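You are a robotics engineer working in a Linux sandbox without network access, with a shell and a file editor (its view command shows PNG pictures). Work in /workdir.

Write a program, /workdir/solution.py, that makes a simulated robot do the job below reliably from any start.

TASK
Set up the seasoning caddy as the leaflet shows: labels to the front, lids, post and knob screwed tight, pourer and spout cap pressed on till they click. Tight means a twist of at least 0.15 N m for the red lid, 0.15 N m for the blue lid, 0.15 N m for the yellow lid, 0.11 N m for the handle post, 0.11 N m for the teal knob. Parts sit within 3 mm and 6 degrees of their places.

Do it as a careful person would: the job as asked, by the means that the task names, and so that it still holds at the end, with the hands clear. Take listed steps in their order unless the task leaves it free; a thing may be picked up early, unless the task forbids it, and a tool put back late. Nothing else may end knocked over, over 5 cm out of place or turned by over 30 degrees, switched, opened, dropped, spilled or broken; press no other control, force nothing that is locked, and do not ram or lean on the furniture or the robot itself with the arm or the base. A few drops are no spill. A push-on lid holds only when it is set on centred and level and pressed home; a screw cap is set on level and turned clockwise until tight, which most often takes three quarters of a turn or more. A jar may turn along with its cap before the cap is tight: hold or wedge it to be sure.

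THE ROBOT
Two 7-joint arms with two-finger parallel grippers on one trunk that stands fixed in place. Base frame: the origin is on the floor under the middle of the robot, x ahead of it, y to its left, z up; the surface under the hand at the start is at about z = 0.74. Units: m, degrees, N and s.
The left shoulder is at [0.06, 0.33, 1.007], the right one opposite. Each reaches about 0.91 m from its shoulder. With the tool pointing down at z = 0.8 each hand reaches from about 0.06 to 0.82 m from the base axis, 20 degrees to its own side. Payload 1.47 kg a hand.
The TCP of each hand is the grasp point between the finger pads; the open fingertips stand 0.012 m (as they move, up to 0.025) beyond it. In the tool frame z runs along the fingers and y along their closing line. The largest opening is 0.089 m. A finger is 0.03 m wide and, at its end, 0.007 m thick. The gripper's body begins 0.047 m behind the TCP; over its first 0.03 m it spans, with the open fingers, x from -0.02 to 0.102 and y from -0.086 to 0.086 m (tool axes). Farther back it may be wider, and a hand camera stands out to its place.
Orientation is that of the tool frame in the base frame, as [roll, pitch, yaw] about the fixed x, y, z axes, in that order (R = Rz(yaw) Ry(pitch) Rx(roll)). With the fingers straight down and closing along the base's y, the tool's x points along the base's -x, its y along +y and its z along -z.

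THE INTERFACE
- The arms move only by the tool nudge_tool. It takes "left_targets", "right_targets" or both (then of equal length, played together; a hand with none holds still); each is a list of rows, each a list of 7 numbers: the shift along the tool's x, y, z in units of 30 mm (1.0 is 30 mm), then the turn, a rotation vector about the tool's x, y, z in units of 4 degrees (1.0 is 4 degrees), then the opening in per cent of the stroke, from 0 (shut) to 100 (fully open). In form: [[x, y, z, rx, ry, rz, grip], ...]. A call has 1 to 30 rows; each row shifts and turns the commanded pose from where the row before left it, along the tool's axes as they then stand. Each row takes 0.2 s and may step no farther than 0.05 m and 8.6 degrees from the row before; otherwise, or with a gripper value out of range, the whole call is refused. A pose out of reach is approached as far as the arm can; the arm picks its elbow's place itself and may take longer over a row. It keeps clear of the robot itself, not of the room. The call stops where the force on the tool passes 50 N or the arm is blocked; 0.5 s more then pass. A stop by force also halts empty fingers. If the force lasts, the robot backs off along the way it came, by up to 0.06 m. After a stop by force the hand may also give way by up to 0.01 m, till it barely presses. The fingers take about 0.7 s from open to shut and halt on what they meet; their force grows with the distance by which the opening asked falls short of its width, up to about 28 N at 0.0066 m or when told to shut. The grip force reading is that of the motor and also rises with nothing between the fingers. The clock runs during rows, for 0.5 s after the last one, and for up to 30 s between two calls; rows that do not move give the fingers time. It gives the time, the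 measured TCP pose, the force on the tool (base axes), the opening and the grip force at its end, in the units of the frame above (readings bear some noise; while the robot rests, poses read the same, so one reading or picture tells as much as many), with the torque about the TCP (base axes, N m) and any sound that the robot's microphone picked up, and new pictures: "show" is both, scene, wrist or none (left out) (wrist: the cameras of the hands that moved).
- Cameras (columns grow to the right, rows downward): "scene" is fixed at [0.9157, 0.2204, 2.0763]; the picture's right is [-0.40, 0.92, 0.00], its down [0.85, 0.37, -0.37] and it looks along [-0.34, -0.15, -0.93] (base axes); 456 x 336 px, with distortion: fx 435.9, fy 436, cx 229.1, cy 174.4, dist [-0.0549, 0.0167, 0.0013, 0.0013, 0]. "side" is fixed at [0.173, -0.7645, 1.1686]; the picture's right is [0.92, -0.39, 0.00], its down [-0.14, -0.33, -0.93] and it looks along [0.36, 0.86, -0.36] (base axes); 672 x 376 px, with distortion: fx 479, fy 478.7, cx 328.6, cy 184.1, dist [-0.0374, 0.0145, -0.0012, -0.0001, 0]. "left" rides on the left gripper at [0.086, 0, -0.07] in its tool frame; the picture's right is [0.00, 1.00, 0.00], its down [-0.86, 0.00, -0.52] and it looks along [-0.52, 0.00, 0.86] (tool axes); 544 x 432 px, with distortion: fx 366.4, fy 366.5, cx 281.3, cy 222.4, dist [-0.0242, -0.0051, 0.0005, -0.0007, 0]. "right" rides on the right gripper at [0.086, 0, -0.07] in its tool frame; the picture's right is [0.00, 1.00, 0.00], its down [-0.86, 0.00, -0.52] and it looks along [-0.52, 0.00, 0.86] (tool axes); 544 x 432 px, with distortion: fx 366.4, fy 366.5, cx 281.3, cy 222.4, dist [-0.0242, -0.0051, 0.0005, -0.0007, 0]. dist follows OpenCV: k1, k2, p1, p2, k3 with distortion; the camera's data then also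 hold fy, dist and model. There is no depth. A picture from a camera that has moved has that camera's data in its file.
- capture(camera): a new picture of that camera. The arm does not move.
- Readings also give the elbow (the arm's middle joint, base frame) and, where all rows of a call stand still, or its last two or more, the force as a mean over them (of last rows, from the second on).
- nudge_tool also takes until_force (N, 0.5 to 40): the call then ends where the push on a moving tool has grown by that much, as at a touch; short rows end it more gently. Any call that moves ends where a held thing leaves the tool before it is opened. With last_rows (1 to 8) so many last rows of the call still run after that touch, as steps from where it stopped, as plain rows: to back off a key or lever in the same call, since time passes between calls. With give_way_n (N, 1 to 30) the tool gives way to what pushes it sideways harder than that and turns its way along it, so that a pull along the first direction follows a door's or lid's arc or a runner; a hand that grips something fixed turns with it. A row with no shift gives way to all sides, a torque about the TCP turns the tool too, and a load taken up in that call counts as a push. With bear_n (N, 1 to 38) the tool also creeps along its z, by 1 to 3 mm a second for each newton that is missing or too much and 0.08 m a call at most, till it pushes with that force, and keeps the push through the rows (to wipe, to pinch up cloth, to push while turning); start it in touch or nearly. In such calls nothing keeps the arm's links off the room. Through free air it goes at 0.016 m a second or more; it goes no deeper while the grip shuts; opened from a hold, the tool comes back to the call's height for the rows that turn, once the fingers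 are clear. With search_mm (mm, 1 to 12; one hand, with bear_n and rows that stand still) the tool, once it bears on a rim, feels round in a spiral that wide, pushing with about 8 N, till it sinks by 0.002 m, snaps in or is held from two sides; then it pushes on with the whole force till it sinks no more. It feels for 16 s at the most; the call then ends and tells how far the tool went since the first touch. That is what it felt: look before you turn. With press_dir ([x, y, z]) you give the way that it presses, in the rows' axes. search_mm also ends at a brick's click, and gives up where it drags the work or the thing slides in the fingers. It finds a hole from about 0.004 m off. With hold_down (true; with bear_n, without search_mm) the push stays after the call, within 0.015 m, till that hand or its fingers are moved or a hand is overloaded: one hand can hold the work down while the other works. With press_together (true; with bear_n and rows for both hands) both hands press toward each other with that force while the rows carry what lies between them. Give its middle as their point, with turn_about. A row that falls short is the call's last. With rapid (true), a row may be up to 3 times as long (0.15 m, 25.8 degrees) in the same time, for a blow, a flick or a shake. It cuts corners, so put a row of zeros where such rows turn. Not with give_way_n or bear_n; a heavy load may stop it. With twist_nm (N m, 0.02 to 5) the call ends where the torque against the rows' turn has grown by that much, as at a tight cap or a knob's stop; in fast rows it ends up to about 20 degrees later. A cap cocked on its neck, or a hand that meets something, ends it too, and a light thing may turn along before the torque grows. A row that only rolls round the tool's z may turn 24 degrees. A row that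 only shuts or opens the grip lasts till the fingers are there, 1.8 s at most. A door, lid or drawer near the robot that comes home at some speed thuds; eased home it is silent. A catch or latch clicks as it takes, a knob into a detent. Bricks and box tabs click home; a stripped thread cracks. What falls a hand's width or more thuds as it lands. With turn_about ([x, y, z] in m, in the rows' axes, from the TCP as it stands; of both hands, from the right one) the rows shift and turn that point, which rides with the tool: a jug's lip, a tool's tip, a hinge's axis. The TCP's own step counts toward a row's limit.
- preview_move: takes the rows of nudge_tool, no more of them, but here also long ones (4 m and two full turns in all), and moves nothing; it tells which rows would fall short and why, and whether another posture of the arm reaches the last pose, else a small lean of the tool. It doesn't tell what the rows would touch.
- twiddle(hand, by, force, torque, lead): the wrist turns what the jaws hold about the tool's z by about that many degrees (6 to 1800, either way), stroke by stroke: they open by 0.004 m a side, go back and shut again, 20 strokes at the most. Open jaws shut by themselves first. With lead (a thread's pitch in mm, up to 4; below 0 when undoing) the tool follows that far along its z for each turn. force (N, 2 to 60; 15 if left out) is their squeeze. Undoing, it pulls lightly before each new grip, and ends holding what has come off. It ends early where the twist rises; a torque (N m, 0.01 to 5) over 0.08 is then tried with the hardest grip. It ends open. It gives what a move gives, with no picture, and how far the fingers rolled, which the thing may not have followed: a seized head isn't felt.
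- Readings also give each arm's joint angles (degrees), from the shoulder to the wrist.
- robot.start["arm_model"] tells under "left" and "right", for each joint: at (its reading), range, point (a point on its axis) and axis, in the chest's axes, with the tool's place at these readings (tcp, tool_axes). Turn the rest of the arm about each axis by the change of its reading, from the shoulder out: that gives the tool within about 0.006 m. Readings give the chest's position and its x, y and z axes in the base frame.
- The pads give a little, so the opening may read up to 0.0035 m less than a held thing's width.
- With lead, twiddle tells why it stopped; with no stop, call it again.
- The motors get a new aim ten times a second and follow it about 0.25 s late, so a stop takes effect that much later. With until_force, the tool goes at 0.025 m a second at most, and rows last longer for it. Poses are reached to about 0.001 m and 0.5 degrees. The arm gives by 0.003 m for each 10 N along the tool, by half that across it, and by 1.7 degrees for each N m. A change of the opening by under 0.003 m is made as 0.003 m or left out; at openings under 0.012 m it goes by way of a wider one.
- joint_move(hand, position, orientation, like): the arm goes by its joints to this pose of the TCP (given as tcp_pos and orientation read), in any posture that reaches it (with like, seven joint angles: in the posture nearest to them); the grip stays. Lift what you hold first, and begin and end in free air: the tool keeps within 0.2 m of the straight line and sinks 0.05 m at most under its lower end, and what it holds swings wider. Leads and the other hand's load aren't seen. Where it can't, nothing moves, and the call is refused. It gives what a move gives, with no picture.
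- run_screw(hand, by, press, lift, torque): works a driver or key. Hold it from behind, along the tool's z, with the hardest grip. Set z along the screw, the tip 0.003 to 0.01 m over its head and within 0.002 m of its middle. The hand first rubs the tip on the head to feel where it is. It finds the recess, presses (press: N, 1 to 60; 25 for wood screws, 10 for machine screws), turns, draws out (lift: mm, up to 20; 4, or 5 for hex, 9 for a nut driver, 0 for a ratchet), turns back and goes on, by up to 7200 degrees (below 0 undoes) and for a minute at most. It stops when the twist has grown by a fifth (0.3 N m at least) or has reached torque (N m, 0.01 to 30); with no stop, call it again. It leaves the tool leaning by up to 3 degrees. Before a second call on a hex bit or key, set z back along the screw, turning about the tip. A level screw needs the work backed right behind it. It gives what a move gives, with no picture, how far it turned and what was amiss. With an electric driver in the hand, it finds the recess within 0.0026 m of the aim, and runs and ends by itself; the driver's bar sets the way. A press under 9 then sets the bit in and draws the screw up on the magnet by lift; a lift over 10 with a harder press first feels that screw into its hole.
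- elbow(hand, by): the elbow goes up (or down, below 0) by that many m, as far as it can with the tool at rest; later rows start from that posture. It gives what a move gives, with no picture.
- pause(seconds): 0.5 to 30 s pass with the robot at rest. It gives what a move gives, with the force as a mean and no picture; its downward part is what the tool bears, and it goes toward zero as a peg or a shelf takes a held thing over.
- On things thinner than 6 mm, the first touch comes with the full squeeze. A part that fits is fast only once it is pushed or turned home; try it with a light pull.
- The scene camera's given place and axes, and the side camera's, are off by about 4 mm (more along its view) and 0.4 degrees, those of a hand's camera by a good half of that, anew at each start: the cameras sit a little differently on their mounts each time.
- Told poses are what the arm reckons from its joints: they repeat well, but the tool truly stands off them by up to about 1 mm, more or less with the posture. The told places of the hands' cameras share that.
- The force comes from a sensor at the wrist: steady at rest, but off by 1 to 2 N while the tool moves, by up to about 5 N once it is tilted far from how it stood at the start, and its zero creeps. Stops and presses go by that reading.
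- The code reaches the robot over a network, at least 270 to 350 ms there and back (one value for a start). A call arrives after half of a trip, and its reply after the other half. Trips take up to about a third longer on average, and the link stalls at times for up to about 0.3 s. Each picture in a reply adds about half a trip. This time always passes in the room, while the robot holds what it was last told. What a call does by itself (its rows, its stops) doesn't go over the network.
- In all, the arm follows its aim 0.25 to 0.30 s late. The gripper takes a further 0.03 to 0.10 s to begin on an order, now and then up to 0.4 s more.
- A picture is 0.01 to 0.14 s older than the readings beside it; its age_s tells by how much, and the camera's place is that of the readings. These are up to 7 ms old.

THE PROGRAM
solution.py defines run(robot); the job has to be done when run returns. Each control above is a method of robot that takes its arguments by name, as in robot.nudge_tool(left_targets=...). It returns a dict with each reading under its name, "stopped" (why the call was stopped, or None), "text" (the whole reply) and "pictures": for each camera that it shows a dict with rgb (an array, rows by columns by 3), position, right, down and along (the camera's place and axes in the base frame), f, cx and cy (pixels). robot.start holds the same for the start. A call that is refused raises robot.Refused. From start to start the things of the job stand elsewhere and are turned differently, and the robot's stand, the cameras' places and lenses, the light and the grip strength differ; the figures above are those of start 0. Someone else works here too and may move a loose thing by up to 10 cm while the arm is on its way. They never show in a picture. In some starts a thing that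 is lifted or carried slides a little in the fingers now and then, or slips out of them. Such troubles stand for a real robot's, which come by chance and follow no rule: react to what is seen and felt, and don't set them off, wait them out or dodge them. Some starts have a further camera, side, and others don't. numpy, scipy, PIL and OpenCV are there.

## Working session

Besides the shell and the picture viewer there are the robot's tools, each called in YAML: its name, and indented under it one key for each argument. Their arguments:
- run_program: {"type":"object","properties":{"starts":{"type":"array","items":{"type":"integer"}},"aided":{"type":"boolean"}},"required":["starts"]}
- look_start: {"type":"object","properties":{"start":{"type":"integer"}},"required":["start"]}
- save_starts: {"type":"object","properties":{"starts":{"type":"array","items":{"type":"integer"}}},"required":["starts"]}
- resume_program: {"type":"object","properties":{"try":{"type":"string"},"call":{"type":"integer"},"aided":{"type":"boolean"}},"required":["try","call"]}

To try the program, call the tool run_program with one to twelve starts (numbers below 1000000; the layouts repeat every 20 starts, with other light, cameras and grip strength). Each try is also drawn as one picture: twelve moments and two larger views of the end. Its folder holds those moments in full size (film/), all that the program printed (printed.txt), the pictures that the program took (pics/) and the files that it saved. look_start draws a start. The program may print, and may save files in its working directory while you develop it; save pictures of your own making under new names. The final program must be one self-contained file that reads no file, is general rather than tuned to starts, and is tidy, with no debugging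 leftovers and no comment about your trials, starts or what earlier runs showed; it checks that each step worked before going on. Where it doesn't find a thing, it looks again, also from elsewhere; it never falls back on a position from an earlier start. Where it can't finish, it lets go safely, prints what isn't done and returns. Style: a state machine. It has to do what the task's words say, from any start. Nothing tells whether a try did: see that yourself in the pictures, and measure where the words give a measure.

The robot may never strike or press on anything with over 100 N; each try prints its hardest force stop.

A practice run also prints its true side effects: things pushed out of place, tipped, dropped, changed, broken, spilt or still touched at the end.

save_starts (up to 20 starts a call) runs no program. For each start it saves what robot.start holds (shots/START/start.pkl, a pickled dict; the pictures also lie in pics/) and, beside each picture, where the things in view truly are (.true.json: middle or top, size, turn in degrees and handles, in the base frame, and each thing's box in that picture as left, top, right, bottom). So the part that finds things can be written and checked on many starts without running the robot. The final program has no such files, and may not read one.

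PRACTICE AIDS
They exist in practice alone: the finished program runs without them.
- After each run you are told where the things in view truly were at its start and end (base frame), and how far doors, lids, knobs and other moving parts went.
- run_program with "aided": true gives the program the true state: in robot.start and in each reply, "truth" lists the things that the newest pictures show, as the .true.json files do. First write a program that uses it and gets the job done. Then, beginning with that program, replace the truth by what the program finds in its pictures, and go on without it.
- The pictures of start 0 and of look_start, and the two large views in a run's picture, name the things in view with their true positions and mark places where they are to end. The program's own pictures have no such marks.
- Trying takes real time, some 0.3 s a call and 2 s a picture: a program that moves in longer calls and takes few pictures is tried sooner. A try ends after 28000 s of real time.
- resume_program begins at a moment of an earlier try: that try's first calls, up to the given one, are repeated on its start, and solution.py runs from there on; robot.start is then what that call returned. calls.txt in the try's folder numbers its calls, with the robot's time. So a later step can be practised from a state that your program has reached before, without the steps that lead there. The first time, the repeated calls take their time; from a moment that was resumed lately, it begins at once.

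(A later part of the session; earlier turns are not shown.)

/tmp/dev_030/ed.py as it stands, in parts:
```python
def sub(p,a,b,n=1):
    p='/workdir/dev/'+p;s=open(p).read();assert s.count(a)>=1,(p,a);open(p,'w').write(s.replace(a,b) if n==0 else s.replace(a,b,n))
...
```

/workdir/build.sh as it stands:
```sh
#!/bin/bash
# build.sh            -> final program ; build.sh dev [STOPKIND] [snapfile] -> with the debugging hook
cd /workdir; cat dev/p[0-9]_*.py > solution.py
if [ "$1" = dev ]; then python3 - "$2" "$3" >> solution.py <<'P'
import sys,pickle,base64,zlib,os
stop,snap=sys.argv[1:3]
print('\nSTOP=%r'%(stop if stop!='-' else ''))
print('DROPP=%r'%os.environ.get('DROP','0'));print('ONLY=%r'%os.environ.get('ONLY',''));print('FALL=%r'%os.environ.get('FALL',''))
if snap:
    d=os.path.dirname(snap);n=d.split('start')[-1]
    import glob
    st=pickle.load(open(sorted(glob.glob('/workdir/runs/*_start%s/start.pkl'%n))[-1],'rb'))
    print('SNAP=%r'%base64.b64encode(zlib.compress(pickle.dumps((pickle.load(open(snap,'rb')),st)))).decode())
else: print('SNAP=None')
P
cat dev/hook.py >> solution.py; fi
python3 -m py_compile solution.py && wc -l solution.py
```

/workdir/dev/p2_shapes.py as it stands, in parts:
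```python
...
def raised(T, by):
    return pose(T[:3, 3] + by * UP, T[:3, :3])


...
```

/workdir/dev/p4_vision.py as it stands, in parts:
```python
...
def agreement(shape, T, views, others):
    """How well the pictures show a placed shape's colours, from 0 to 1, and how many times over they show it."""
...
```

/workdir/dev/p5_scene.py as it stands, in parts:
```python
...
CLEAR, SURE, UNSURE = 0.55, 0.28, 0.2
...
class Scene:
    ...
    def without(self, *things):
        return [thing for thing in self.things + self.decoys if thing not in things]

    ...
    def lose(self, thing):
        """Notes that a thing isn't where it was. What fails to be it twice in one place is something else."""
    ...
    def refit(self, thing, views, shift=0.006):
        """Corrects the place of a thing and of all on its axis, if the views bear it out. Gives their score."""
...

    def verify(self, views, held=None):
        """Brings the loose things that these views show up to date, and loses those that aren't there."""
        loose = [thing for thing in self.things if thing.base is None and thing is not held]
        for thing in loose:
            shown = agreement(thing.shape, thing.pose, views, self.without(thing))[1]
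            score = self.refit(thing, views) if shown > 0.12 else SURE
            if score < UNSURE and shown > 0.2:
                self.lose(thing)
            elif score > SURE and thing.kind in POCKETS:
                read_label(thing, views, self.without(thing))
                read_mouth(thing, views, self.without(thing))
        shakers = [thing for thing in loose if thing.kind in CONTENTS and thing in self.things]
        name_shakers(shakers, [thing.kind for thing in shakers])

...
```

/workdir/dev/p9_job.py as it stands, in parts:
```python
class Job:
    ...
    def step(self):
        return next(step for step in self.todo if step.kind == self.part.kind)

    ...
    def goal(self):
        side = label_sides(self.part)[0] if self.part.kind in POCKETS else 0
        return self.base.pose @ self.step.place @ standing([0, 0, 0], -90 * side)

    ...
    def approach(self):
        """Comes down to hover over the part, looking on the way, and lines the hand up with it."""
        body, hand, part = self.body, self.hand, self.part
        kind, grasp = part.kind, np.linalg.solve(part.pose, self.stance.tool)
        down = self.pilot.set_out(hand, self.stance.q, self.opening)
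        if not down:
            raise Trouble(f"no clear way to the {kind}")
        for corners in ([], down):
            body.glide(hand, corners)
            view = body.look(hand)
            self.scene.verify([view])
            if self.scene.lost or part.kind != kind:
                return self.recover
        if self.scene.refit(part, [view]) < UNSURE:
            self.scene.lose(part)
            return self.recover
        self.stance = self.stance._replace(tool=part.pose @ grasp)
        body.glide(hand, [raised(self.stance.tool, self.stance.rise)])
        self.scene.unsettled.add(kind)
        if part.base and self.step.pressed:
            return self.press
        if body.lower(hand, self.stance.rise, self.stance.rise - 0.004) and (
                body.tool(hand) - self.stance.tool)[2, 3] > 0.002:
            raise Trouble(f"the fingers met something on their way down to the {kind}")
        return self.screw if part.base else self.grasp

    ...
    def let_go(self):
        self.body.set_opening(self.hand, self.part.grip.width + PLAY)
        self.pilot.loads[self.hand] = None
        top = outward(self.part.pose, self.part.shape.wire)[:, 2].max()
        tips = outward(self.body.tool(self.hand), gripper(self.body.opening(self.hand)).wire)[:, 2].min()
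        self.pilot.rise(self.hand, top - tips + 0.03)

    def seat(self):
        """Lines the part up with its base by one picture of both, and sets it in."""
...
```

```bash
cd /workdir; cat > /tmp/e.py <<'E'
exec(open('/workdir/dev/ed.py').read())
sub('p9_job.py','''        if self.scene.refit(part, [view]) < UNSURE:
            self.scene.lose(part)
''','''        if self.scene.is_gone(part, [view], 0.03):
            self.scene.lose(part)
''')
sub('p5_scene.py','''    def verify(self, views, held=None):''','''    def is_gone(self, thing, views, least):
        """Corrects a thing's place. Tells whether the views show that much of where it should be, and don't bear it out."""
        return self.refit(thing, views) < UNSURE and agreement(
            thing.shape, thing.pose, views, self.without(thing))[1] > least

    def verify(self, views, held=None):''')
sub('p9_job.py','''                self.pilot.loads[self.hand] = None
                self.scene.lose(self.part)
''','''                self.pilot.loads[self.hand] = None
                if np.linalg.norm((self.part.pose - self.goal())[:2, 3]) < 0.008:
                    self.part.base, self.part.pose = self.base, raised(self.goal(), self.step.rest)
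                else:
                    self.scene.lose(self.part)
''')
E
cat dev/ed.py; python3 /tmp/e.py; grep -h "refit" runs/029_*/log.txt runs/031_*/log.txt | awk '{k=$4; i=5; if($5=="lid"){i=6}; print k, $(i+2)}' | sort -k1,1 -k2,2n | awk '{a[$1]=a[$1]" "$2; n[$1]++} END{for(k in a) print k, n[k], substr(a[k],1,150)}'
```

```text
def sub(p,a,b,n=1):
    p='/workdir/dev/'+p;s=open(p).read();assert s.count(a)>=1,(p,a);open(p,'w').write(s.replace(a,b) if n==0 else s.replace(a,b,n))
def between_(p,a,b,new):
    p='/workdir/dev/'+p;s=open(p).read();i=s.index(a);j=s.index(b,i+1) if b else len(s);open(p,'w').write(s[:i]+new+s[j:])
cap 67  0.13 0.15 0.15 0.15 0.15 0.16 0.16 0.16 0.20 0.22 0.23 0.25 0.27 0.35 0.39 0.39 0.41 0.41 0.42 0.42 0.46 0.47 0.47 0.47 0.47 0.47 0.47 0.47 0.47 0.47
red 101  0.00 0.10 0.10 0.24 0.24 0.28 0.32 0.32 0.43 0.43 0.45 0.45 0.45 0.45 0.45 0.45 0.45 0.45 0.45 0.46 0.46 0.46 0.46 0.46 0.46 0.46 0.46 0.46 0.46 0.46
yellow 43  0.14 0.15 0.24 0.34 0.36 0.37 0.45 0.45 0.45 0.45 0.45 0.45 0.46 0.46 0.46 0.46 0.46 0.46 0.46 0.46 0.46 0.46 0.46 0.46 0.46 0.46 0.46 0.46 0.48 0.48
cruet 68  0.13 0.20 0.20 0.21 0.21 0.22 0.22 0.22 0.22 0.22 0.22 0.23 0.25 0.25 0.26 0.26 0.26 0.26 0.26 0.26 0.26 0.26 0.26 0.26 0.26 0.26 0.26 0.26 0.26 0.26
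garlic 116  0.27 0.34 0.34 0.34 0.35 0.35 0.36 0.38 0.38 0.42 0.44 0.44 0.44 0.44 0.44 0.44 0.45 0.45 0.45 0.45 0.45 0.46 0.46 0.46 0.46 0.46 0.47 0.47 0.47 0.47
caddy 330  0.12 0.12 0.12 0.12 0.12 0.13 0.13 0.13 0.13 0.13 0.13 0.13 0.13 0.13 0.13 0.13 0.14 0.14 0.14 0.14 0.14 0.14 0.14 0.14 0.14 0.14 0.14 0.14 0.14 0.15
spoon 152  0.00 0.09 0.12 0.13 0.13 0.13 0.13 0.13 0.14 0.14 0.14 0.14 0.15 0.15 0.15 0.15 0.15 0.15 0.15 0.15 0.16 0.16 0.16 0.16 0.16 0.16 0.17 0.17 0.17 0.17
salt 71  0.41 0.42 0.42 0.42 0.42 0.42 0.43 0.44 0.44 0.44 0.45 0.46 0.49 0.52 0.52 0.53 0.54 0.54 0.55 0.55 0.55 0.55 0.55 0.55 0.55 0.58 0.59 0.59 0.59 0.59
knob 137  0.14 0.14 0.22 0.24 0.25 0.25 0.28 0.28 0.29 0.33 0.35 0.38 0.38 0.38 0.38 0.38 0.38 0.38 0.38 0.38 0.38 0.38 0.38 0.38 0.38 0.38 0.38 0.38 0.38 0.39
pepper 75  0.12 0.42 0.43 0.44 0.44 0.44 0.44 0.45 0.45 0.46 0.47 0.49 0.51 0.52 0.52 0.53 0.53 0.53 0.55 0.55 0.55 0.55 0.55 0.55 0.58 0.59 0.59 0.59 0.59 0.59
sifter 257  0.00 0.07 0.07 0.11 0.11 0.11 0.12 0.12 0.14 0.14 0.14 0.14 0.14 0.14 0.14 0.14 0.14 0.14 0.14 0.15 0.15 0.15 0.16 0.17 0.25 0.29 0.32 0.33 0.36 0.39
pourer 67  0.23 0.25 0.36 0.39 0.40 0.41 0.41 0.41 0.41 0.41 0.41 0.41 0.41 0.42 0.42 0.42 0.42 0.42 0.42 0.42 0.42 0.42 0.42 0.42 0.42 0.42 0.42 0.42 0.42 0.42
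post 92  0.12 0.14 0.15 0.15 0.15 0.15 0.15 0.15 0.15 0.15 0.15 0.15 0.15 0.15 0.15 0.15 0.15 0.15 0.15 0.15 0.15 0.15 0.15 0.15 0.15 0.16 0.16 0.16 0.16 0.16
blue 40  0.15 0.18 0.33 0.40 0.44 0.46 0.46 0.46 0.46 0.46 0.46 0.46 0.46 0.46 0.46 0.46 0.46 0.46 0.46 0.46 0.46 0.46 0.46 0.46 0.46 0.46 0.46 0.48 0.48 0.49
```

```bash
cd /workdir; ./build.sh dev; grep -n "^DROPP\|^ONLY\|^FALL\|^STOP\|^SNAP" solution.py; rm -rf /tmp/dev_031; cp -r dev /tmp/dev_031; df -h /workdir | tail -1; du -sh runs
```

```text
2432 solution.py
2272:STOP=''
2273:DROPP='0'
2274:ONLY=''
2275:FALL=''
2276:SNAP=None
/dev/vda        252G  8.6G   73G  11% /
6.7G	runs
```

run_program:
  starts: [100,101,102,103,104,105,106,107,108,109,110,111]
  aided: true

```text
start 100: the program ran to its end; ended at 1461 s after 539 calls; force stops 0; side effects: none; picture: runs/032_start100/film.png
truly, at the start (base frame, m): bamboo caddy base middle [0.631, 0.003, 0.769], turned -91.0 degrees; garlic shaker middle [0.404, 0.266, 0.783], turned 2.0 degrees; sifter top middle [0.494, 0.294, 0.748], turned -67.0 degrees; salt shaker middle [0.53, 0.221, 0.783], turned 51.0 degrees; sifter top middle [0.521, -0.037, 0.748], turned 5.0 degrees; pepper shaker middle [0.502, 0.423, 0.783], turned -24.0 degrees; sifter top middle [0.461, -0.206, 0.748], turned -143.0 degrees; oyster sauce cruet middle [0.629, 0.253, 0.796], turned -1.0 degrees; teal spice spoon middle [0.521, -0.386, 0.802], turned -115.0 degrees; red lid middle [0.454, -0.076, 0.752], turned -128.0 degrees; blue lid middle [0.444, -0.001, 0.752], turned -115.0 degrees; yellow lid middle [0.472, 0.101, 0.752], turned 63.0 degrees; green pourer middle [0.585, -0.201, 0.759], turned 55.0 degrees; black spout cap middle [0.515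, -0.174, 0.751], turned -69.0 degrees; handle post middle [0.535, -0.123, 0.811], turned -72.0 degrees; teal knob middle [0.58, -0.268, 0.757], turned 10.0 degrees
truly, at the end (base frame, m): bamboo caddy base middle [0.631, 0.003, 0.769], turned -91.0 degrees; garlic shaker middle [0.634, 0.128, 0.793], turned -93.0 degrees; sifter top middle [0.634, 0.128, 0.836], turned -101.0 degrees; salt shaker middle [0.632, 0.058, 0.793], turned -93.0 degrees; sifter top middle [0.631, -0.052, 0.836], turned -1.0 degrees; pepper shaker middle [0.63, -0.052, 0.793], turned -93.0 degrees; sifter top middle [0.632, 0.059, 0.836], turned 152.0 degrees; oyster sauce cruet middle [0.629, -0.121, 0.806], turned -91.0 degrees; teal spice spoon middle [0.598, 0.005, 0.827], turned -91.0 degrees; red lid middle [0.634, 0.128, 0.836], turned 66.0 degrees; blue lid middle [0.632, 0.058, 0.836], turned 79.0 degrees; yellow lid middle [0.63, -0.052, 0.836], turned -73.0 degrees; green pourer middle [0.629, -0.121, 0.869], turned 83.0 degrees; black spout cap middle [0.629, -0.121, 0.885], turned -71.0 degrees; handle post middle [0.651, 0.003, 0.841], turned -104.0 degrees; teal knob middle [0.651, 0.003, 0.917], turned 99.0 degrees
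The caddy is set up.

start 101: the program ran to its end; ended at 1379 s after 517 calls; force stops 0; side effects: none; picture: runs/032_start101/film.png
truly, at the start (base frame, m): bamboo caddy base middle [0.498, 0.049, 0.769], turned 93.0 degrees; garlic shaker middle [0.307, 0.164, 0.783], turned 80.0 degrees; sifter top middle [0.647, 0.263, 0.748], turned -164.0 degrees; salt shaker middle [0.413, 0.351, 0.783], turned -154.0 degrees; sifter top middle [0.608, 0.128, 0.748], turned 142.0 degrees; pepper shaker middle [0.388, 0.152, 0.783], turned -106.0 degrees; sifter top middle [0.3, -0.237, 0.748], turned 111.0 degrees; oyster sauce cruet middle [0.328, 0.359, 0.796], turned 159.0 degrees; teal spice spoon middle [0.319, -0.316, 0.802], turned -71.0 degrees; red lid middle [0.462, -0.207, 0.752], turned 5.0 degrees; blue lid middle [0.333, 0.005, 0.752], turned -66.0 degrees; yellow lid middle [0.344, 0.079, 0.752], turned -73.0 degrees; green pourer middle [0.409, -0.146, 0.759], turned -94.0 degrees; black spout cap middle [0.403, -0.1, 0.751], turned -104.0 degrees; handle post middle [0.603, -0.223, 0.811], turned -73.0 degrees; teal knob middle [0.365, -0.226, 0.757], turned -113.0 degrees
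truly, at the end (base frame, m): bamboo caddy base middle [0.498, 0.049, 0.769], turned 93.0 degrees; garlic shaker middle [0.505, -0.076, 0.793], turned 91.0 degrees; sifter top middle [0.505, -0.076, 0.836], turned 137.0 degrees; salt shaker middle [0.501, -0.006, 0.793], turned 91.0 degrees; sifter top middle [0.495, 0.104, 0.836], turned 143.0 degrees; pepper shaker middle [0.495, 0.104, 0.793], turned 91.0 degrees; sifter top middle [0.501, -0.006, 0.836], turned 80.0 degrees; oyster sauce cruet middle [0.492, 0.173, 0.806], turned 93.0 degrees; teal spice spoon middle [0.531, 0.051, 0.827], turned 94.0 degrees; red lid middle [0.505, -0.076, 0.836], turned 173.0 degrees; blue lid middle [0.501, -0.006, 0.836], turned 71.0 degrees; yellow lid middle [0.495, 0.104, 0.836], turned 93.0 degrees; green pourer middle [0.492, 0.173, 0.869], turned -32.0 degrees; black spout cap middle [0.492, 0.173, 0.885], turned -42.0 degrees; handle post middle [0.478, 0.048, 0.841], turned -69.0 degrees; teal knob middle [0.478, 0.048, 0.917], turned -50.0 degrees
The caddy is set up.

start 102: the program ran to its end; ended at 1554 s after 588 calls; force stops 0; side effects: none; picture: runs/032_start102/film.png
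truly, at the start (base frame, m): bamboo caddy base middle [0.656, -0.044, 0.769], turned -91.0 degrees; garlic shaker middle [0.616, 0.2, 0.783], turned -138.0 degrees; sifter top middle [0.554, -0.01, 0.748], turned 88.0 degrees; salt shaker middle [0.518, 0.298, 0.783], turned -62.0 degrees; sifter top middle [0.352, -0.038, 0.748], turned -75.0 degrees; pepper shaker middle [0.445, 0.385, 0.783], turned 156.0 degrees; sifter top middle [0.542, 0.121, 0.748], turned 5.0 degrees; oyster sauce cruet middle [0.735, 0.331, 0.796], turned 48.0 degrees; teal spice spoon middle [0.481, -0.313, 0.802], turned -95.0 degrees; red lid middle [0.412, -0.04, 0.752], turned -90.0 degrees; blue lid middle [0.486, 0.005, 0.752], turned -118.0 degrees; yellow lid middle [0.466, 0.125, 0.752], turned -65.0 degrees; green pourer middle [0.517, -0.151, 0.759], turned 160.0 degrees; black spout cap middle [0.548, -0.069, 0.749], turned 10.0 degrees; handle post middle [0.626, -0.277, 0.811], turned -75.0 degrees; teal knob middle [0.45, -0.23, 0.757], turned -79.0 degrees
truly, at the end (base frame, m): bamboo caddy base middle [0.657, -0.044, 0.769], turned -91.0 degrees; garlic shaker middle [0.659, 0.081, 0.793], turned -93.0 degrees; sifter top middle [0.658, 0.011, 0.836], turned 82.0 degrees; salt shaker middle [0.657, 0.011, 0.793], turned -93.0 degrees; sifter top middle [0.656, -0.099, 0.836], turned -40.0 degrees; pepper shaker middle [0.656, -0.099, 0.793], turned -93.0 degrees; sifter top middle [0.659, 0.081, 0.836], turned 30.0 degrees; oyster sauce cruet middle [0.655, -0.169, 0.806], turned -91.0 degrees; teal spice spoon middle [0.623, -0.043, 0.827], turned -91.0 degrees; red lid middle [0.659, 0.081, 0.836], turned 74.0 degrees; blue lid middle [0.657, 0.011, 0.836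], turned 103.0 degrees; yellow lid middle [0.656, -0.099, 0.836], turned 67.0 degrees; green pourer middle [0.655, -0.169, 0.869], turned 129.0 degrees; black spout cap middle [0.655, -0.169, 0.885], turned -68.0 degrees; handle post middle [0.677, -0.044, 0.841], turned -77.0 degrees; teal knob middle [0.677, -0.044, 0.917], turned -80.0 degrees
Trouble in 'carry': stopped (left hand): the held thing left the tool; the commanded pose is now the measured one
The caddy is set up.

start 103: the program ran to its end; ended at 1631 s after 618 calls; force stops 0; side effects: none; picture: runs/032_start103/film.png
truly, at the start (base frame, m): bamboo caddy base middle [0.529, 0.061, 0.769], turned -83.0 degrees; garlic shaker middle [0.323, 0.423, 0.783], turned -124.0 degrees; sifter top middle [0.59, 0.274, 0.748], turned 102.0 degrees; salt shaker middle [0.406, 0.132, 0.783], turned -93.0 degrees; sifter top middle [0.354, -0.158, 0.748], turned -123.0 degrees; pepper shaker middle [0.37, 0.33, 0.783], turned 119.0 degrees; sifter top middle [0.459, 0.272, 0.748], turned 155.0 degrees; oyster sauce cruet middle [0.529, 0.39, 0.796], turned -81.0 degrees; teal spice spoon middle [0.304, -0.303, 0.802], turned -83.0 degrees; red lid middle [0.299, -0.006, 0.752], turned -117.0 degrees; blue lid middle [0.304, 0.104, 0.752], turned -93.0 degrees; yellow lid middle [0.297, 0.191, 0.752], turned -22.0 degrees; green pourer middle [0.406, -0.034, 0.759], turned -117.0 degrees; black spout cap middle [0.453, -0.198, 0.751], turned -123.0 degrees; handle post middle [0.54, -0.138, 0.811], turned -111.0 degrees; teal knob middle [0.537, -0.258, 0.757], turned -82.0 degrees
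truly, at the end (base frame, m): bamboo caddy base middle [0.529, 0.061, 0.769], turned -83.0 degrees; garlic shaker middle [0.515, 0.185, 0.793], turned -86.0 degrees; sifter top middle [0.523, 0.116, 0.836], turned 72.0 degrees; salt shaker middle [0.523, 0.116, 0.793], turned -86.0 degrees; sifter top middle [0.536, 0.006, 0.836], turned -150.0 degrees; pepper shaker middle [0.536, 0.007, 0.793], turned -86.0 degrees; sifter top middle [0.514, 0.185, 0.836], turned 163.0 degrees; oyster sauce cruet middle [0.545, -0.063, 0.806], turned -83.0 degrees; teal spice spoon middle [0.497, 0.057, 0.827], turned -84.0 degrees; red lid middle [0.515, 0.185, 0.836], turned 111.0 degrees; blue lid middle [0.523, 0.116, 0.836], turned 20.0 degrees; yellow lid middle [0.536, 0.007, 0.836], turned 122.0 degrees; green pourer middle [0.545, -0.063, 0.869], turned -110.0 degrees; black spout cap middle [0.545, -0.063, 0.885], turned -115.0 degrees; handle post middle [0.549, 0.064, 0.841], turned -74.0 degrees; teal knob middle [0.549, 0.064, 0.917], turned -15.0 degrees
Trouble in 'carry': stopped (right hand): the held thing left the tool; the commanded pose is now the measured one
The caddy is set up.

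start 104: the program ran to its end; ended at 1836 s after 745 calls; force stops 0; side effects: none; picture: runs/032_start104/film.png
truly, at the start (base frame, m): bamboo caddy base middle [0.61, 0.126, 0.769], turned 91.0 degrees; garlic shaker middle [0.439, 0.348, 0.783], turned -12.0 degrees; sifter top middle [0.543, -0.154, 0.748], turned -85.0 degrees; salt shaker middle [0.65, 0.408, 0.783], turned 82.0 degrees; sifter top middle [0.476, -0.009, 0.748], turned 38.0 degrees; pepper shaker middle [0.564, 0.366, 0.783], turned 17.0 degrees; sifter top middle [0.501, 0.092, 0.748], turned -10.0 degrees; oyster sauce cruet middle [0.391, 0.218, 0.796], turned -33.0 degrees; teal spice spoon middle [0.504, -0.274, 0.802], turned -115.0 degrees; red lid middle [0.44, -0.087, 0.752], turned -68.0 degrees; blue lid middle [0.433, 0.059, 0.752], turned -88.0 degrees; yellow lid middle [0.394, 0.143, 0.752], turned -109.0 degrees; green pourer middle [0.504, -0.078, 0.759], turned -76.0 degrees; black spout cap middle [0.347, -0.12, 0.751], turned -77.0 degrees; handle post middle [0.654, -0.151, 0.811], turned -122.0 degrees; teal knob middle [0.415, -0.18, 0.757], turned -68.0 degrees
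truly, at the end (base frame, m): bamboo caddy base middle [0.61, 0.126, 0.769], turned 91.0 degrees; garlic shaker middle [0.611, 0.001, 0.793], turned 89.0 degrees; sifter top middle [0.609, 0.181, 0.836], turned -87.0 degrees; salt shaker middle [0.61, 0.071, 0.793], turned 88.0 degrees; sifter top middle [0.612, 0.001, 0.836], turned 5.0 degrees; pepper shaker middle [0.609, 0.181, 0.793], turned 89.0 degrees; sifter top middle [0.61, 0.071, 0.836], turned -10.0 degrees; oyster sauce cruet middle [0.608, 0.251, 0.806], turned 92.0 degrees; teal spice spoon middle [0.426, -0.251, 0.745], turned 95.0 degrees; red lid middle [0.611, 0.001, 0.836], turned -1.0 degrees; blue lid middle [0.61, 0.071, 0.836], turned 106.0 degrees; yellow lid middle [0.609, 0.181, 0.836], turned 26.0 degrees; green pourer middle [0.608, 0.251, 0.869], turned -13.0 degrees; black spout cap middle [0.608, 0.251, 0.885], turned -76.0 degrees; handle post middle [0.59, 0.126, 0.841], turned -120.0 degrees; teal knob middle [0.59, 0.126, 0.917], turned -7.0 degrees
Trouble in 'carry': stopped in row 6 (right hand): the held thing left the tool; the commanded pose is now the measured one
Trouble in 'hand_over': the hands can't meet with the spoon
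Trouble in 'carry': no way on with the spoon
Trouble in 'carry': no way on with the spoon
Trouble in 'carry': no way on with the spoon
Trouble in 'carry': no way on with the spoon
Trouble in 'carry': no way on with the spoon
Trouble in 'carry': no way on with the spoon
Not done: spoon on the caddy.

start 105: the program ran to its end; ended at 1404 s after 533 calls; force stops 0; side effects: none; picture: runs/032_start105/film.png
truly, at the start (base frame, m): bamboo caddy base middle [0.586, 0.134, 0.769], turned -90.0 degrees; garlic shaker middle [0.454, 0.466, 0.783], turned 11.0 degrees; sifter top middle [0.671, 0.437, 0.748], turned -85.0 degrees; salt shaker middle [0.587, 0.432, 0.783], turned 20.0 degrees; sifter top middle [0.487, 0.283, 0.748], turned -134.0 degrees; pepper shaker middle [0.688, 0.08, 0.783], turned 161.0 degrees; sifter top middle [0.676, -0.069, 0.748], turned -27.0 degrees; oyster sauce cruet middle [0.395, 0.321, 0.796], turned 77.0 degrees; teal spice spoon middle [0.488, -0.255, 0.802], turned -82.0 degrees; red lid middle [0.428, 0.031, 0.752], turned -62.0 degrees; blue lid middle [0.403, 0.104, 0.752], turned -107.0 degrees; yellow lid middle [0.438, 0.209, 0.752], turned -125.0 degrees; green pourer middle [0.519, -0.085, 0.759], turned -52.0 degrees; black spout cap middle [0.432, -0.034, 0.751], turned -106.0 degrees; handle post middle [0.687, -0.015, 0.811], turned -88.0 degrees; teal knob middle [0.405, -0.109, 0.757], turned -13.0 degrees
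truly, at the end (base frame, m): bamboo caddy base middle [0.586, 0.134, 0.769], turned -90.0 degrees; garlic shaker middle [0.587, 0.259, 0.793], turned -93.0 degrees; sifter top middle [0.586, 0.189, 0.836], turned -116.0 degrees; salt shaker middle [0.587, 0.189, 0.793], turned -93.0 degrees; sifter top middle [0.587, 0.259, 0.836], turned -167.0 degrees; pepper shaker middle [0.586, 0.079, 0.793], turned -93.0 degrees; sifter top middle [0.586, 0.08, 0.836], turned -31.0 degrees; oyster sauce cruet middle [0.586, 0.01, 0.806], turned -90.0 degrees; teal spice spoon middle [0.553, 0.135, 0.827], turned -90.0 degrees; red lid middle [0.587, 0.259, 0.836], turned 132.0 degrees; blue lid middle [0.587, 0.189, 0.836], turned 60.0 degrees; yellow lid middle [0.586, 0.079, 0.836], turned 71.0 degrees; green pourer middle [0.586, 0.01, 0.869], turned -55.0 degrees; black spout cap middle [0.586, 0.01, 0.885], turned -79.0 degrees; handle post middle [0.606, 0.134, 0.841], turned -150.0 degrees; teal knob middle [0.606, 0.134, 0.917], turned 47.0 degrees
The caddy is set up.

start 106: the program ran to its end; ended at 1689 s after 666 calls; force stops 0; side effects: none; picture: runs/032_start106/film.png
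truly, at the start (base frame, m): bamboo caddy base middle [0.637, 0.047, 0.769], turned -87.0 degrees; garlic shaker middle [0.485, 0.132, 0.783], turned 5.0 degrees; sifter top middle [0.528, -0.069, 0.748], turned -141.0 degrees; salt shaker middle [0.524, 0.295, 0.783], turned -177.0 degrees; sifter top middle [0.704, 0.284, 0.748], turned -172.0 degrees; pepper shaker middle [0.456, 0.233, 0.783], turned 3.0 degrees; sifter top middle [0.369, 0.206, 0.748], turned -112.0 degrees; oyster sauce cruet middle [0.697, 0.375, 0.796], turned 26.0 degrees; teal spice spoon middle [0.559, -0.352, 0.802], turned -76.0 degrees; red lid middle [0.453, -0.058, 0.752], turned 57.0 degrees; blue lid middle [0.43, 0.019, 0.752], turned -106.0 degrees; yellow lid middle [0.397, 0.122, 0.752], turned -153.0 degrees; green pourer middle [0.501, -0.197, 0.759], turned -80.0 degrees; black spout cap middle [0.407, -0.152, 0.751], turned -117.0 degrees; handle post middle [0.678, -0.254, 0.811], turned -120.0 degrees; teal knob middle [0.578, -0.224, 0.757], turned 24.0 degrees
truly, at the end (base frame, m): bamboo caddy base middle [0.637, 0.048, 0.769], turned -87.0 degrees; garlic shaker middle [0.631, 0.172, 0.793], turned -90.0 degrees; sifter top middle [0.639, -0.007, 0.836], turned -111.0 degrees; salt shaker middle [0.634, 0.102, 0.793], turned -90.0 degrees; sifter top middle [0.631, 0.173, 0.836], turned -165.0 degrees; pepper shaker middle [0.639, -0.007, 0.793], turned -90.0 degrees; sifter top middle [0.634, 0.102, 0.836], turned -82.0 degrees; oyster sauce cruet middle [0.643, -0.076, 0.806], turned -87.0 degrees; teal spice spoon middle [0.603, 0.046, 0.827], turned -88.0 degrees; red lid middle [0.631, 0.172, 0.836], turned -134.0 degrees; blue lid middle [0.634,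 0.102, 0.836], turned 59.0 degrees; yellow lid middle [0.639, -0.007, 0.836], turned 14.0 degrees; green pourer middle [0.643, -0.076, 0.869], turned -107.0 degrees; black spout cap middle [0.643, -0.076, 0.885], turned -144.0 degrees; handle post middle [0.657, 0.049, 0.841], turned -47.0 degrees; teal knob middle [0.657, 0.049, 0.917], turned 118.0 degrees
Trouble in 'carry': stopped (left hand): the held thing left the tool; the commanded pose is now the measured one
The caddy is set up.

start 107: the program ran to its end; ended at 1519 s after 573 calls; force stops 0; side effects: none; picture: runs/032_start107/film.png
truly, at the start (base frame, m): bamboo caddy base middle [0.595, -0.013, 0.769], turned -100.0 degrees; garlic shaker middle [0.348, 0.385, 0.783], turned 156.0 degrees; sifter top middle [0.467, 0.075, 0.748], turned -13.0 degrees; salt shaker middle [0.438, 0.436, 0.783], turned -166.0 degrees; sifter top middle [0.339, -0.2, 0.748], turned -30.0 degrees; pepper shaker middle [0.399, 0.244, 0.783], turned -179.0 degrees; sifter top middle [0.357, -0.384, 0.748], turned 59.0 degrees; oyster sauce cruet middle [0.512, 0.246, 0.796], turned 89.0 degrees; teal spice spoon middle [0.365, -0.299, 0.802], turned -77.0 degrees; red lid middle [0.372, -0.061, 0.752], turned -124.0 degrees; blue lid middle [0.397, 0.044, 0.752], turned -91.0 degrees; yellow lid middle [0.368, 0.153, 0.752], turned -80.0 degrees; green pourer middle [0.435, -0.146, 0.759], turned -96.0 degrees; black spout cap middle [0.437, -0.05, 0.751], turned -116.0 degrees; handle post middle [0.573, -0.241, 0.811], turned -101.0 degrees; teal knob middle [0.461, -0.26, 0.757], turned -70.0 degrees
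truly, at the end (base frame, m): bamboo caddy base middle [0.595, -0.012, 0.769], turned -100.0 degrees; garlic shaker middle [0.616, 0.111, 0.793], turned -102.0 degrees; sifter top middle [0.604, 0.042, 0.836], turned -24.0 degrees; salt shaker middle [0.604, 0.042, 0.793], turned -102.0 degrees; sifter top middle [0.616, 0.111, 0.836], turned -28.0 degrees; pepper shaker middle [0.585, -0.067, 0.793], turned -102.0 degrees; sifter top middle [0.586, -0.066, 0.836], turned 137.0 degrees; oyster sauce cruet middle [0.574, -0.136, 0.806], turned -100.0 degrees; teal spice spoon middle [0.562, -0.008, 0.827], turned -100.0 degrees; red lid middle [0.616, 0.111, 0.836], turned 60.0 degrees; blue lid middle [0.604, 0.042, 0.836], turned 64.0 degrees; yellow lid middle [0.585, -0.067, 0.836], turned 105.0 degrees; green pourer middle [0.574, -0.136, 0.869], turned -102.0 degrees; black spout cap middle [0.574, -0.136, 0.885], turned -157.0 degrees; handle post middle [0.614, -0.016, 0.841], turned -50.0 degrees; teal knob middle [0.614, -0.016, 0.917], turned 11.0 degrees
Trouble in 'carry': stopped (right hand): the held thing left the tool; the commanded pose is now the measured one
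The caddy is set up.

start 108: the program ran to its end; ended at 2334 s after 956 calls; force stops 0; side effects: none; picture: runs/032_start108/film.png
truly, at the start (base frame, m): bamboo caddy base middle [0.482, 0.093, 0.769], turned -98.0 degrees; garlic shaker middle [0.333, 0.46, 0.783], turned -110.0 degrees; sifter top middle [0.334, -0.023, 0.748], turned 90.0 degrees; salt shaker middle [0.515, 0.474, 0.783], turned 122.0 degrees; sifter top middle [0.517, -0.276, 0.748], turned -85.0 degrees; pepper shaker middle [0.375, 0.382, 0.783], turned 163.0 degrees; sifter top middle [0.464, -0.187, 0.748], turned 78.0 degrees; oyster sauce cruet middle [0.5, 0.323, 0.796], turned 18.0 degrees; teal spice spoon middle [0.324, -0.307, 0.802], turned -120.0 degrees; red lid middle [0.342, 0.11, 0.752], turned -66.0 degrees; blue lid middle [0.274, 0.017, 0.752], turned -81.0 degrees; yellow lid middle [0.352, 0.194, 0.752], turned -89.0 degrees; green pourer middle [0.355, -0.128, 0.759], turned -105.0 degrees; black spout cap middle [0.378, -0.208, 0.751], turned -126.0 degrees; handle post middle [0.54, -0.224, 0.811], turned -109.0 degrees; teal knob middle [0.296, -0.199, 0.757], turned -90.0 degrees
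truly, at the end (base frame, m): bamboo caddy base middle [0.483, 0.093, 0.769], turned -98.0 degrees; garlic shaker middle [0.5, 0.217, 0.793], turned -100.0 degrees; sifter top middle [0.474, 0.038, 0.836], turned 113.0 degrees; salt shaker middle [0.49, 0.147, 0.793], turned -101.0 degrees; sifter top middle [0.501, 0.216, 0.836], turned -69.0 degrees; pepper shaker middle [0.475, 0.038, 0.793], turned -101.0 degrees; sifter top middle [0.49, 0.148, 0.836], turned 65.0 degrees; oyster sauce cruet middle [0.464, -0.031, 0.806], turned -98.0 degrees; teal spice spoon middle [0.451, 0.099, 0.827], turned -94.0 degrees; red lid middle [0.5, 0.217, 0.836], turned 121.0 degrees; blue lid middle [0.49, 0.147, 0.836], turned 75.0 degrees; yellow lid middle [0.475, 0.038, 0.836], turned 67.0 degrees; green pourer middle [0.464, -0.031, 0.869], turned -114.0 degrees; black spout cap middle [0.464, -0.031, 0.885], turned -101.0 degrees; handle post middle [0.502, 0.09, 0.841], turned -87.0 degrees; teal knob middle [0.502, 0.09, 0.917], turned -38.0 degrees
The spoon sits the wrong way, so it is taken out again.
Trouble in 'check': the spoon isn't on the caddy
Not done: spoon on the caddy.

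start 109: the program ran to its end; ended at 1388 s after 482 calls; force stops 0; side effects: none; picture: runs/032_start109/film.png
truly, at the start (base frame, m): bamboo caddy base middle [0.483, 0.079, 0.769], turned -77.0 degrees; garlic shaker middle [0.257, 0.34, 0.783], turned -12.0 degrees; sifter top middle [0.245, 0.444, 0.748], turned -163.0 degrees; salt shaker middle [0.528, 0.48, 0.783], turned 68.0 degrees; sifter top middle [0.335, 0.058, 0.748], turned -83.0 degrees; pepper shaker middle [0.279, 0.259, 0.783], turned -141.0 degrees; sifter top middle [0.257, -0.199, 0.748], turned -169.0 degrees; oyster sauce cruet middle [0.357, 0.333, 0.796], turned 164.0 degrees; teal spice spoon middle [0.338, -0.278, 0.802], turned -75.0 degrees; red lid middle [0.274, -0.027, 0.752], turned -96.0 degrees; blue lid middle [0.264, 0.036, 0.752], turned -84.0 degrees; yellow lid middle [0.33, 0.18, 0.752], turned 161.0 degrees; green pourer middle [0.359, -0.05, 0.759], turned -112.0 degrees; black spout cap middle [0.294, -0.111, 0.749], turned 83.0 degrees; handle post middle [0.505, -0.191, 0.811], turned -72.0 degrees; teal knob middle [0.347, -0.168, 0.757], turned 30.0 degrees
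truly, at the end (base frame, m): bamboo caddy base middle [0.482, 0.079, 0.769], turned -77.0 degrees; garlic shaker middle [0.455, 0.201, 0.793], turned -80.0 degrees; sifter top middle [0.455, 0.2, 0.836], turned -179.0 degrees; salt shaker middle [0.47, 0.132, 0.793], turned -80.0 degrees; sifter top middle [0.47, 0.132, 0.836], turned -72.0 degrees; pepper shaker middle [0.494, 0.025, 0.793], turned -80.0 degrees; sifter top middle [0.494, 0.025, 0.836], turned -166.0 degrees; oyster sauce cruet middle [0.51, -0.042, 0.806], turned -77.0 degrees; teal spice spoon middle [0.45, 0.072, 0.827], turned -77.0 degrees; red lid middle [0.455, 0.201, 0.836], turned -69.0 degrees; blue lid middle [0.47, 0.132, 0.836], turned 154.0 degrees; yellow lid middle [0.494, 0.025, 0.836], turned -22.0 degrees; green pourer middle [0.51, -0.042, 0.869], turned -99.0 degrees; black spout cap middle [0.51, -0.042, 0.885], turned -47.0 degrees; handle post middle [0.502, 0.083, 0.841], turned -29.0 degrees; teal knob middle [0.502, 0.083, 0.917], turned 72.0 degrees
The caddy is set up.

start 110: the program ran to its end; ended at 1505 s after 545 calls; force stops 0; side effects: none; picture: runs/032_start110/film.png
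truly, at the start (base frame, m): bamboo caddy base middle [0.465, 0.088, 0.769], turned 81.0 degrees; garlic shaker middle [0.585, 0.378, 0.783], turned -30.0 degrees; sifter top middle [0.475, 0.332, 0.748], turned 129.0 degrees; salt shaker middle [0.25, 0.233, 0.783], turned 56.0 degrees; sifter top middle [0.447, -0.161, 0.748], turned 137.0 degrees; pepper shaker middle [0.329, 0.223, 0.783], turned -82.0 degrees; sifter top middle [0.627, -0.18, 0.748], turned 100.0 degrees; oyster sauce cruet middle [0.293, 0.394, 0.796], turned -174.0 degrees; teal spice spoon middle [0.29, -0.299, 0.802], turned -111.0 degrees; red lid middle [0.266, -0.079, 0.752], turned -104.0 degrees; blue lid middle [0.292, 0.063, 0.752], turned 66.0 degrees; yellow lid middle [0.249, 0.157, 0.752], turned -162.0 degrees; green pourer middle [0.344, -0.071, 0.759], turned -118.0 degrees; black spout cap middle [0.284, -0.134, 0.751], turned -120.0 degrees; handle post middle [0.539, -0.158, 0.811], turned -61.0 degrees; teal knob middle [0.444, -0.247, 0.757], turned 147.0 degrees
truly, at the end (base frame, m): bamboo caddy base middle [0.464, 0.088, 0.769], turned 81.0 degrees; garlic shaker middle [0.446, -0.036, 0.793], turned 79.0 degrees; sifter top middle [0.473, 0.142, 0.836], turned 92.0 degrees; salt shaker middle [0.456, 0.033, 0.793], turned 79.0 degrees; sifter top middle [0.446, -0.036, 0.836], turned 157.0 degrees; pepper shaker middle [0.473, 0.142, 0.793], turned 79.0 degrees; oyster sauce cruet middle [0.483, 0.21, 0.806], turned 82.0 degrees; teal spice spoon middle [0.497, 0.083, 0.827], turned 82.0 degrees; red lid middle [0.446, -0.036, 0.836], turned 51.0 degrees; blue lid middle [0.456, 0.033, 0.836], turned -108.0 degrees; yellow lid middle [0.473, 0.142, 0.836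], turned 24.0 degrees; green pourer middle [0.483, 0.21, 0.869], turned -66.0 degrees; black spout cap middle [0.483, 0.21, 0.885], turned -69.0 degrees; handle post middle [0.445, 0.091, 0.841], turned -40.0 degrees; teal knob middle [0.445, 0.091, 0.917], turned 139.0 degrees; brass bearing middle [0.27, -0.5, 0.749], turned -90.0 degrees
The caddy is set up.

start 111: the program ran to its end; ended at 1360 s after 500 calls; force stops 0; side effects: none; picture: runs/032_start111/film.png
truly, at the start (base frame, m): bamboo caddy base middle [0.499, 0.015, 0.769], turned -104.0 degrees; garlic shaker middle [0.475, 0.398, 0.783], turned -143.0 degrees; sifter top middle [0.26, 0.422, 0.748], turned -11.0 degrees; salt shaker middle [0.398, 0.238, 0.783], turned -14.0 degrees; sifter top middle [0.227, 0.108, 0.748], turned 106.0 degrees; pepper shaker middle [0.292, 0.32, 0.783], turned 42.0 degrees; sifter top middle [0.472, 0.265, 0.748], turned -163.0 degrees; oyster sauce cruet middle [0.33, 0.436, 0.796], turned -83.0 degrees; teal spice spoon middle [0.365, -0.342, 0.802], turned -74.0 degrees; red lid middle [0.294, -0.005, 0.752], turned -116.0 degrees; blue lid middle [0.31, 0.069, 0.752], turned -93.0 degrees; yellow lid middle [0.307, 0.155, 0.752], turned 73.0 degrees; green pourer middle [0.345, -0.112, 0.759], turned -163.0 degrees; black spout cap middle [0.256, -0.086, 0.749], turned 83.0 degrees; handle post middle [0.556, -0.202, 0.811], turned -77.0 degrees; teal knob middle [0.465, -0.22, 0.757], turned 81.0 degrees
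truly, at the end (base frame, m): bamboo caddy base middle [0.499, 0.015, 0.769], turned -104.0 degrees; garlic shaker middle [0.529, 0.137, 0.793], turned -106.0 degrees; sifter top middle [0.485, -0.037, 0.836], turned 3.0 degrees; salt shaker middle [0.512, 0.069, 0.793], turned -106.0 degrees; sifter top middle [0.512, 0.069, 0.836], turned 59.0 degrees; pepper shaker middle [0.486, -0.038, 0.793], turned -106.0 degrees; sifter top middle [0.529, 0.136, 0.836], turned 180.0 degrees; oyster sauce cruet middle [0.469, -0.105, 0.806], turned -104.0 degrees; teal spice spoon middle [0.465, 0.021, 0.827], turned -103.0 degrees; red lid middle [0.529, 0.137, 0.836], turned 64.0 degrees; blue lid middle [0.512, 0.069, 0.836], turned 89.0 degrees; yellow lid middle [0.486, -0.038, 0.836], turned -134.0 degrees; green pourer middle [0.469, -0.105, 0.869], turned -146.0 degrees; black spout cap middle [0.469, -0.105, 0.885], turned -13.0 degrees; handle post middle [0.518, 0.011, 0.841], turned -61.0 degrees; teal knob middle [0.518, 0.011, 0.917], turned 128.0 degrees
The caddy is set up.
```

```bash
cd /workdir
grep -n "sifter" runs/032_start110/log.txt | grep "check\|tick\|refit" | tail -8 | cut -c1-150; echo; n=$(grep -n "Done: knob" runs/032_start104/log.txt | cut -d: -f1); tail -n +$n runs/032_start104/log.txt | grep -v MISS | cut -c1-160 | head -60
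```

```text
169: 251    545     refit sifter 0.78 shown 0.47 moved [ 0.3 -0.2] err [-0.4 -0.5  0.5] tilt 0.0/0.0 dyaw 0.0
170: 251    545 tick_off sifter left
176: 258    560     refit sifter 0.85 shown 0.50 moved [0.3 2. ] err [-0.9  1.   0.5] tilt 0.0/0.0 dyaw 0.0
177: 260    565     refit sifter 0.92 shown 0.47 moved [ 0.4 -0.7] err [-0.6  0.3  0.5] tilt 0.0/0.0 dyaw 0.0
178: 260    565     refit sifter 0.92 shown 0.47 moved [-0. -0.] err [-0.6  0.3  0.5] tilt 0.0/0.0 dyaw 0.0
189: 274    594 check sifter right
190: 275    596     refit sifter 0.76 shown 0.47 moved [0.1 0.1] err [-0.8  0.3  0.5] tilt 0.0/0.0 dyaw -0.0
191: 275    596 tick_off sifter right

 593   1520 PRINT Done: knob on the post.
 593   1520 choose  left
 593   1520 inspect spoon left
 601   1533 plan spoon left
 601   1533 approach spoon left tilt 10 yaw -25 q [56. 58.  0. 41. -6. 73. 32.]
 610   1553     refit spoon 0.76 shown 0.13 moved [0.6 0.4] err [-0.2  0.6 -0.2] tilt 0.0/0.0 dyaw 0.2
 610   1553     refit spoon 0.76 shown 0.13 moved [-0. -0.] err [-0.2  0.6 -0.2] tilt 0.0/0.0 dyaw 0.2
 612   1558     nudge_tool {'until_force': 4.0}  [] z 0.8602 op 0.0453 F [-1.  2. -1.] Mz -0.02
 612   1558 grasp spoon left
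 616   1564     hold off 3.2 x -9.2 z 115.4 err [-1.7  1.2  0.3] tilt 1.8/0.0 dyaw 0.2
 616   1564 carry spoon left
 619   1569 set_down spoon left tilt 12 yaw -25 q [57. 54. -2. 51. -4. 64. 33.]
 620   1570     hold off 0.6 x -8.6 z 115.5 err [-1.2  1.4  0.1] tilt 0.8/2.0 dyaw -0.7
 621   1573     nudge_tool {'until_force': 4.0} stopped in row 12 (left hand): the force on the tool changed by as muc [] z 0.8598 op 0.0276 F [-0.  2.  0.] Mz 
 624   1577 choose spoon left
 624   1577 inspect spoon left
 632   1593 plan spoon left
 632   1593 approach spoon left tilt 10 yaw -25 q [56. 59.  1. 39. -6. 74. 32.]
 642   1615     refit spoon 0.77 shown 0.13 moved [0.6 0.2] err [-0.1  0.3 -0.2] tilt 0.0/0.0 dyaw -0.9
 642   1615     refit spoon 0.77 shown 0.13 moved [-0. -0.] err [-0.1  0.3 -0.2] tilt 0.0/0.0 dyaw -0.9
 644   1620     nudge_tool {'until_force': 4.0}  [] z 0.8601 op 0.0459 F [-0.  2. -0.] Mz -0.03
 644   1620 grasp spoon left
 648   1626     hold off 2.8 x -9.1 z 115.2 err [-1.   0.4 -0.2] tilt 1.9/1.0 dyaw -0.9
 648   1626 carry spoon left
 651   1632 set_down spoon left tilt 12 yaw -25 q [56. 55. -1. 50. -5. 65. 33.]
 652   1632     hold off 0.4 x -8.8 z 115.3 err [-1.3  0.6  0.3] tilt 0.3/2.0 dyaw -0.9
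 653   1636     nudge_tool {'until_force': 4.0} stopped in row 12 (left hand): the force on the tool changed by as muc [] z 0.8597 op 0.0276 F [-0.  2.  0.] Mz 
 656   1640 choose spoon left
 656   1640 inspect spoon left
 663   1654 plan spoon left
 663   1654 approach spoon left tilt 10 yaw -23 q [57. 62. -3. 36. -3. 73. 33.]
 673   1676     refit spoon 0.60 shown 0.14 moved [-0.1  0.2] err [ 1.6 -0.1 -0.2] tilt 0.0/3.0 dyaw 0.6
 673   1676     refit spoon 0.59 shown 0.14 moved [ 0. -0.] err [ 1.6 -0.2 -0.2] tilt 0.0/3.0 dyaw 0.6
 675   1680     nudge_tool {'until_force': 4.0}  [] z 0.8598 op 0.0459 F [-0.  2.  0.] Mz -0.03
 675   1680 grasp spoon left
 679   1686     hold off 8.2 x -14.7 z 113.2 err [-1.5  0.6  0.5] tilt 4.7/3.0 dyaw 0.6
 679   1686 carry spoon left
 684   1696 set_down spoon left tilt 15 yaw -23 q [58. 54. -4. 54. -6. 61. 35.]
 685   1697     hold off 1.3 x -13.4 z 113.4 err [-0.5  0.7  0.4] tilt 0.8/2.0 dyaw 0.7
 686   1698     nudge_tool {'until_force': 4.0} stopped in row 4 (left hand): the force on the tool changed by as much [] z 0.8833 op 0.0276 F [-0.  2.  1.] Mz 
 689   1702 choose spoon left
 689   1702 inspect spoon left
 702   1725     reorient spoon 1 0.78 axis 0 err [44.7 -4.5 38.8] tilt 0.0/108.0 dyaw 75.7 [98.0]
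 706   1735     reorient spoon 2 0.77 axis 174 err [-2.7  0.1 -0.6] tilt 108.0/108.0 dyaw 165.9 [98.0]
 706   1735 plan spoon left
 706   1735 approach spoon right tilt 12 yaw -6 q [ -4.   2.  11. 135.   3.  54.  11.]
 710   1746     refit spoon 0.78 shown 0.35 moved [-0.5 -0.3] err [-3.2 -0.3 -0.6] tilt 108.0/108.0 dyaw 166.0
 712   1750     refit spoon 0.65 shown 0.29 moved [0.9 0.1] err [-2.3  0.  -0.6] tilt 108.0/108.0 dyaw 165.8
 712   1750     refit spoon 0.66 shown 0.29 moved [-0.1  0. ] err [-2.4  0.1 -0.6] tilt 108.0/108.0 dyaw 165.7
 714   1756     nudge_tool {'until_force': 4.0}  [] z 0.7841 op 0.0279 F [-0. -0.  1.] Mz -0.05
 714   1756 grasp spoon right
 718   1761     hold off 102.0 x 10.9 z 84.0 err [-8.9 -0.1 -8. ] tilt 2.3/108.0 dyaw 165.7
 718   1761 hand_over spoon right
 718   1761 PRINT Trouble in 'hand_over': the hands can't meet with the spoon
 718   1761 recover spoon right
 720   1765 choose spoon right
 720   1765 carry spoon right
 720   1765 PRINT Trouble in 'carry': no way on with the spoon
 720   1765 recover spoon right
 722   1768 choose spoon right
```

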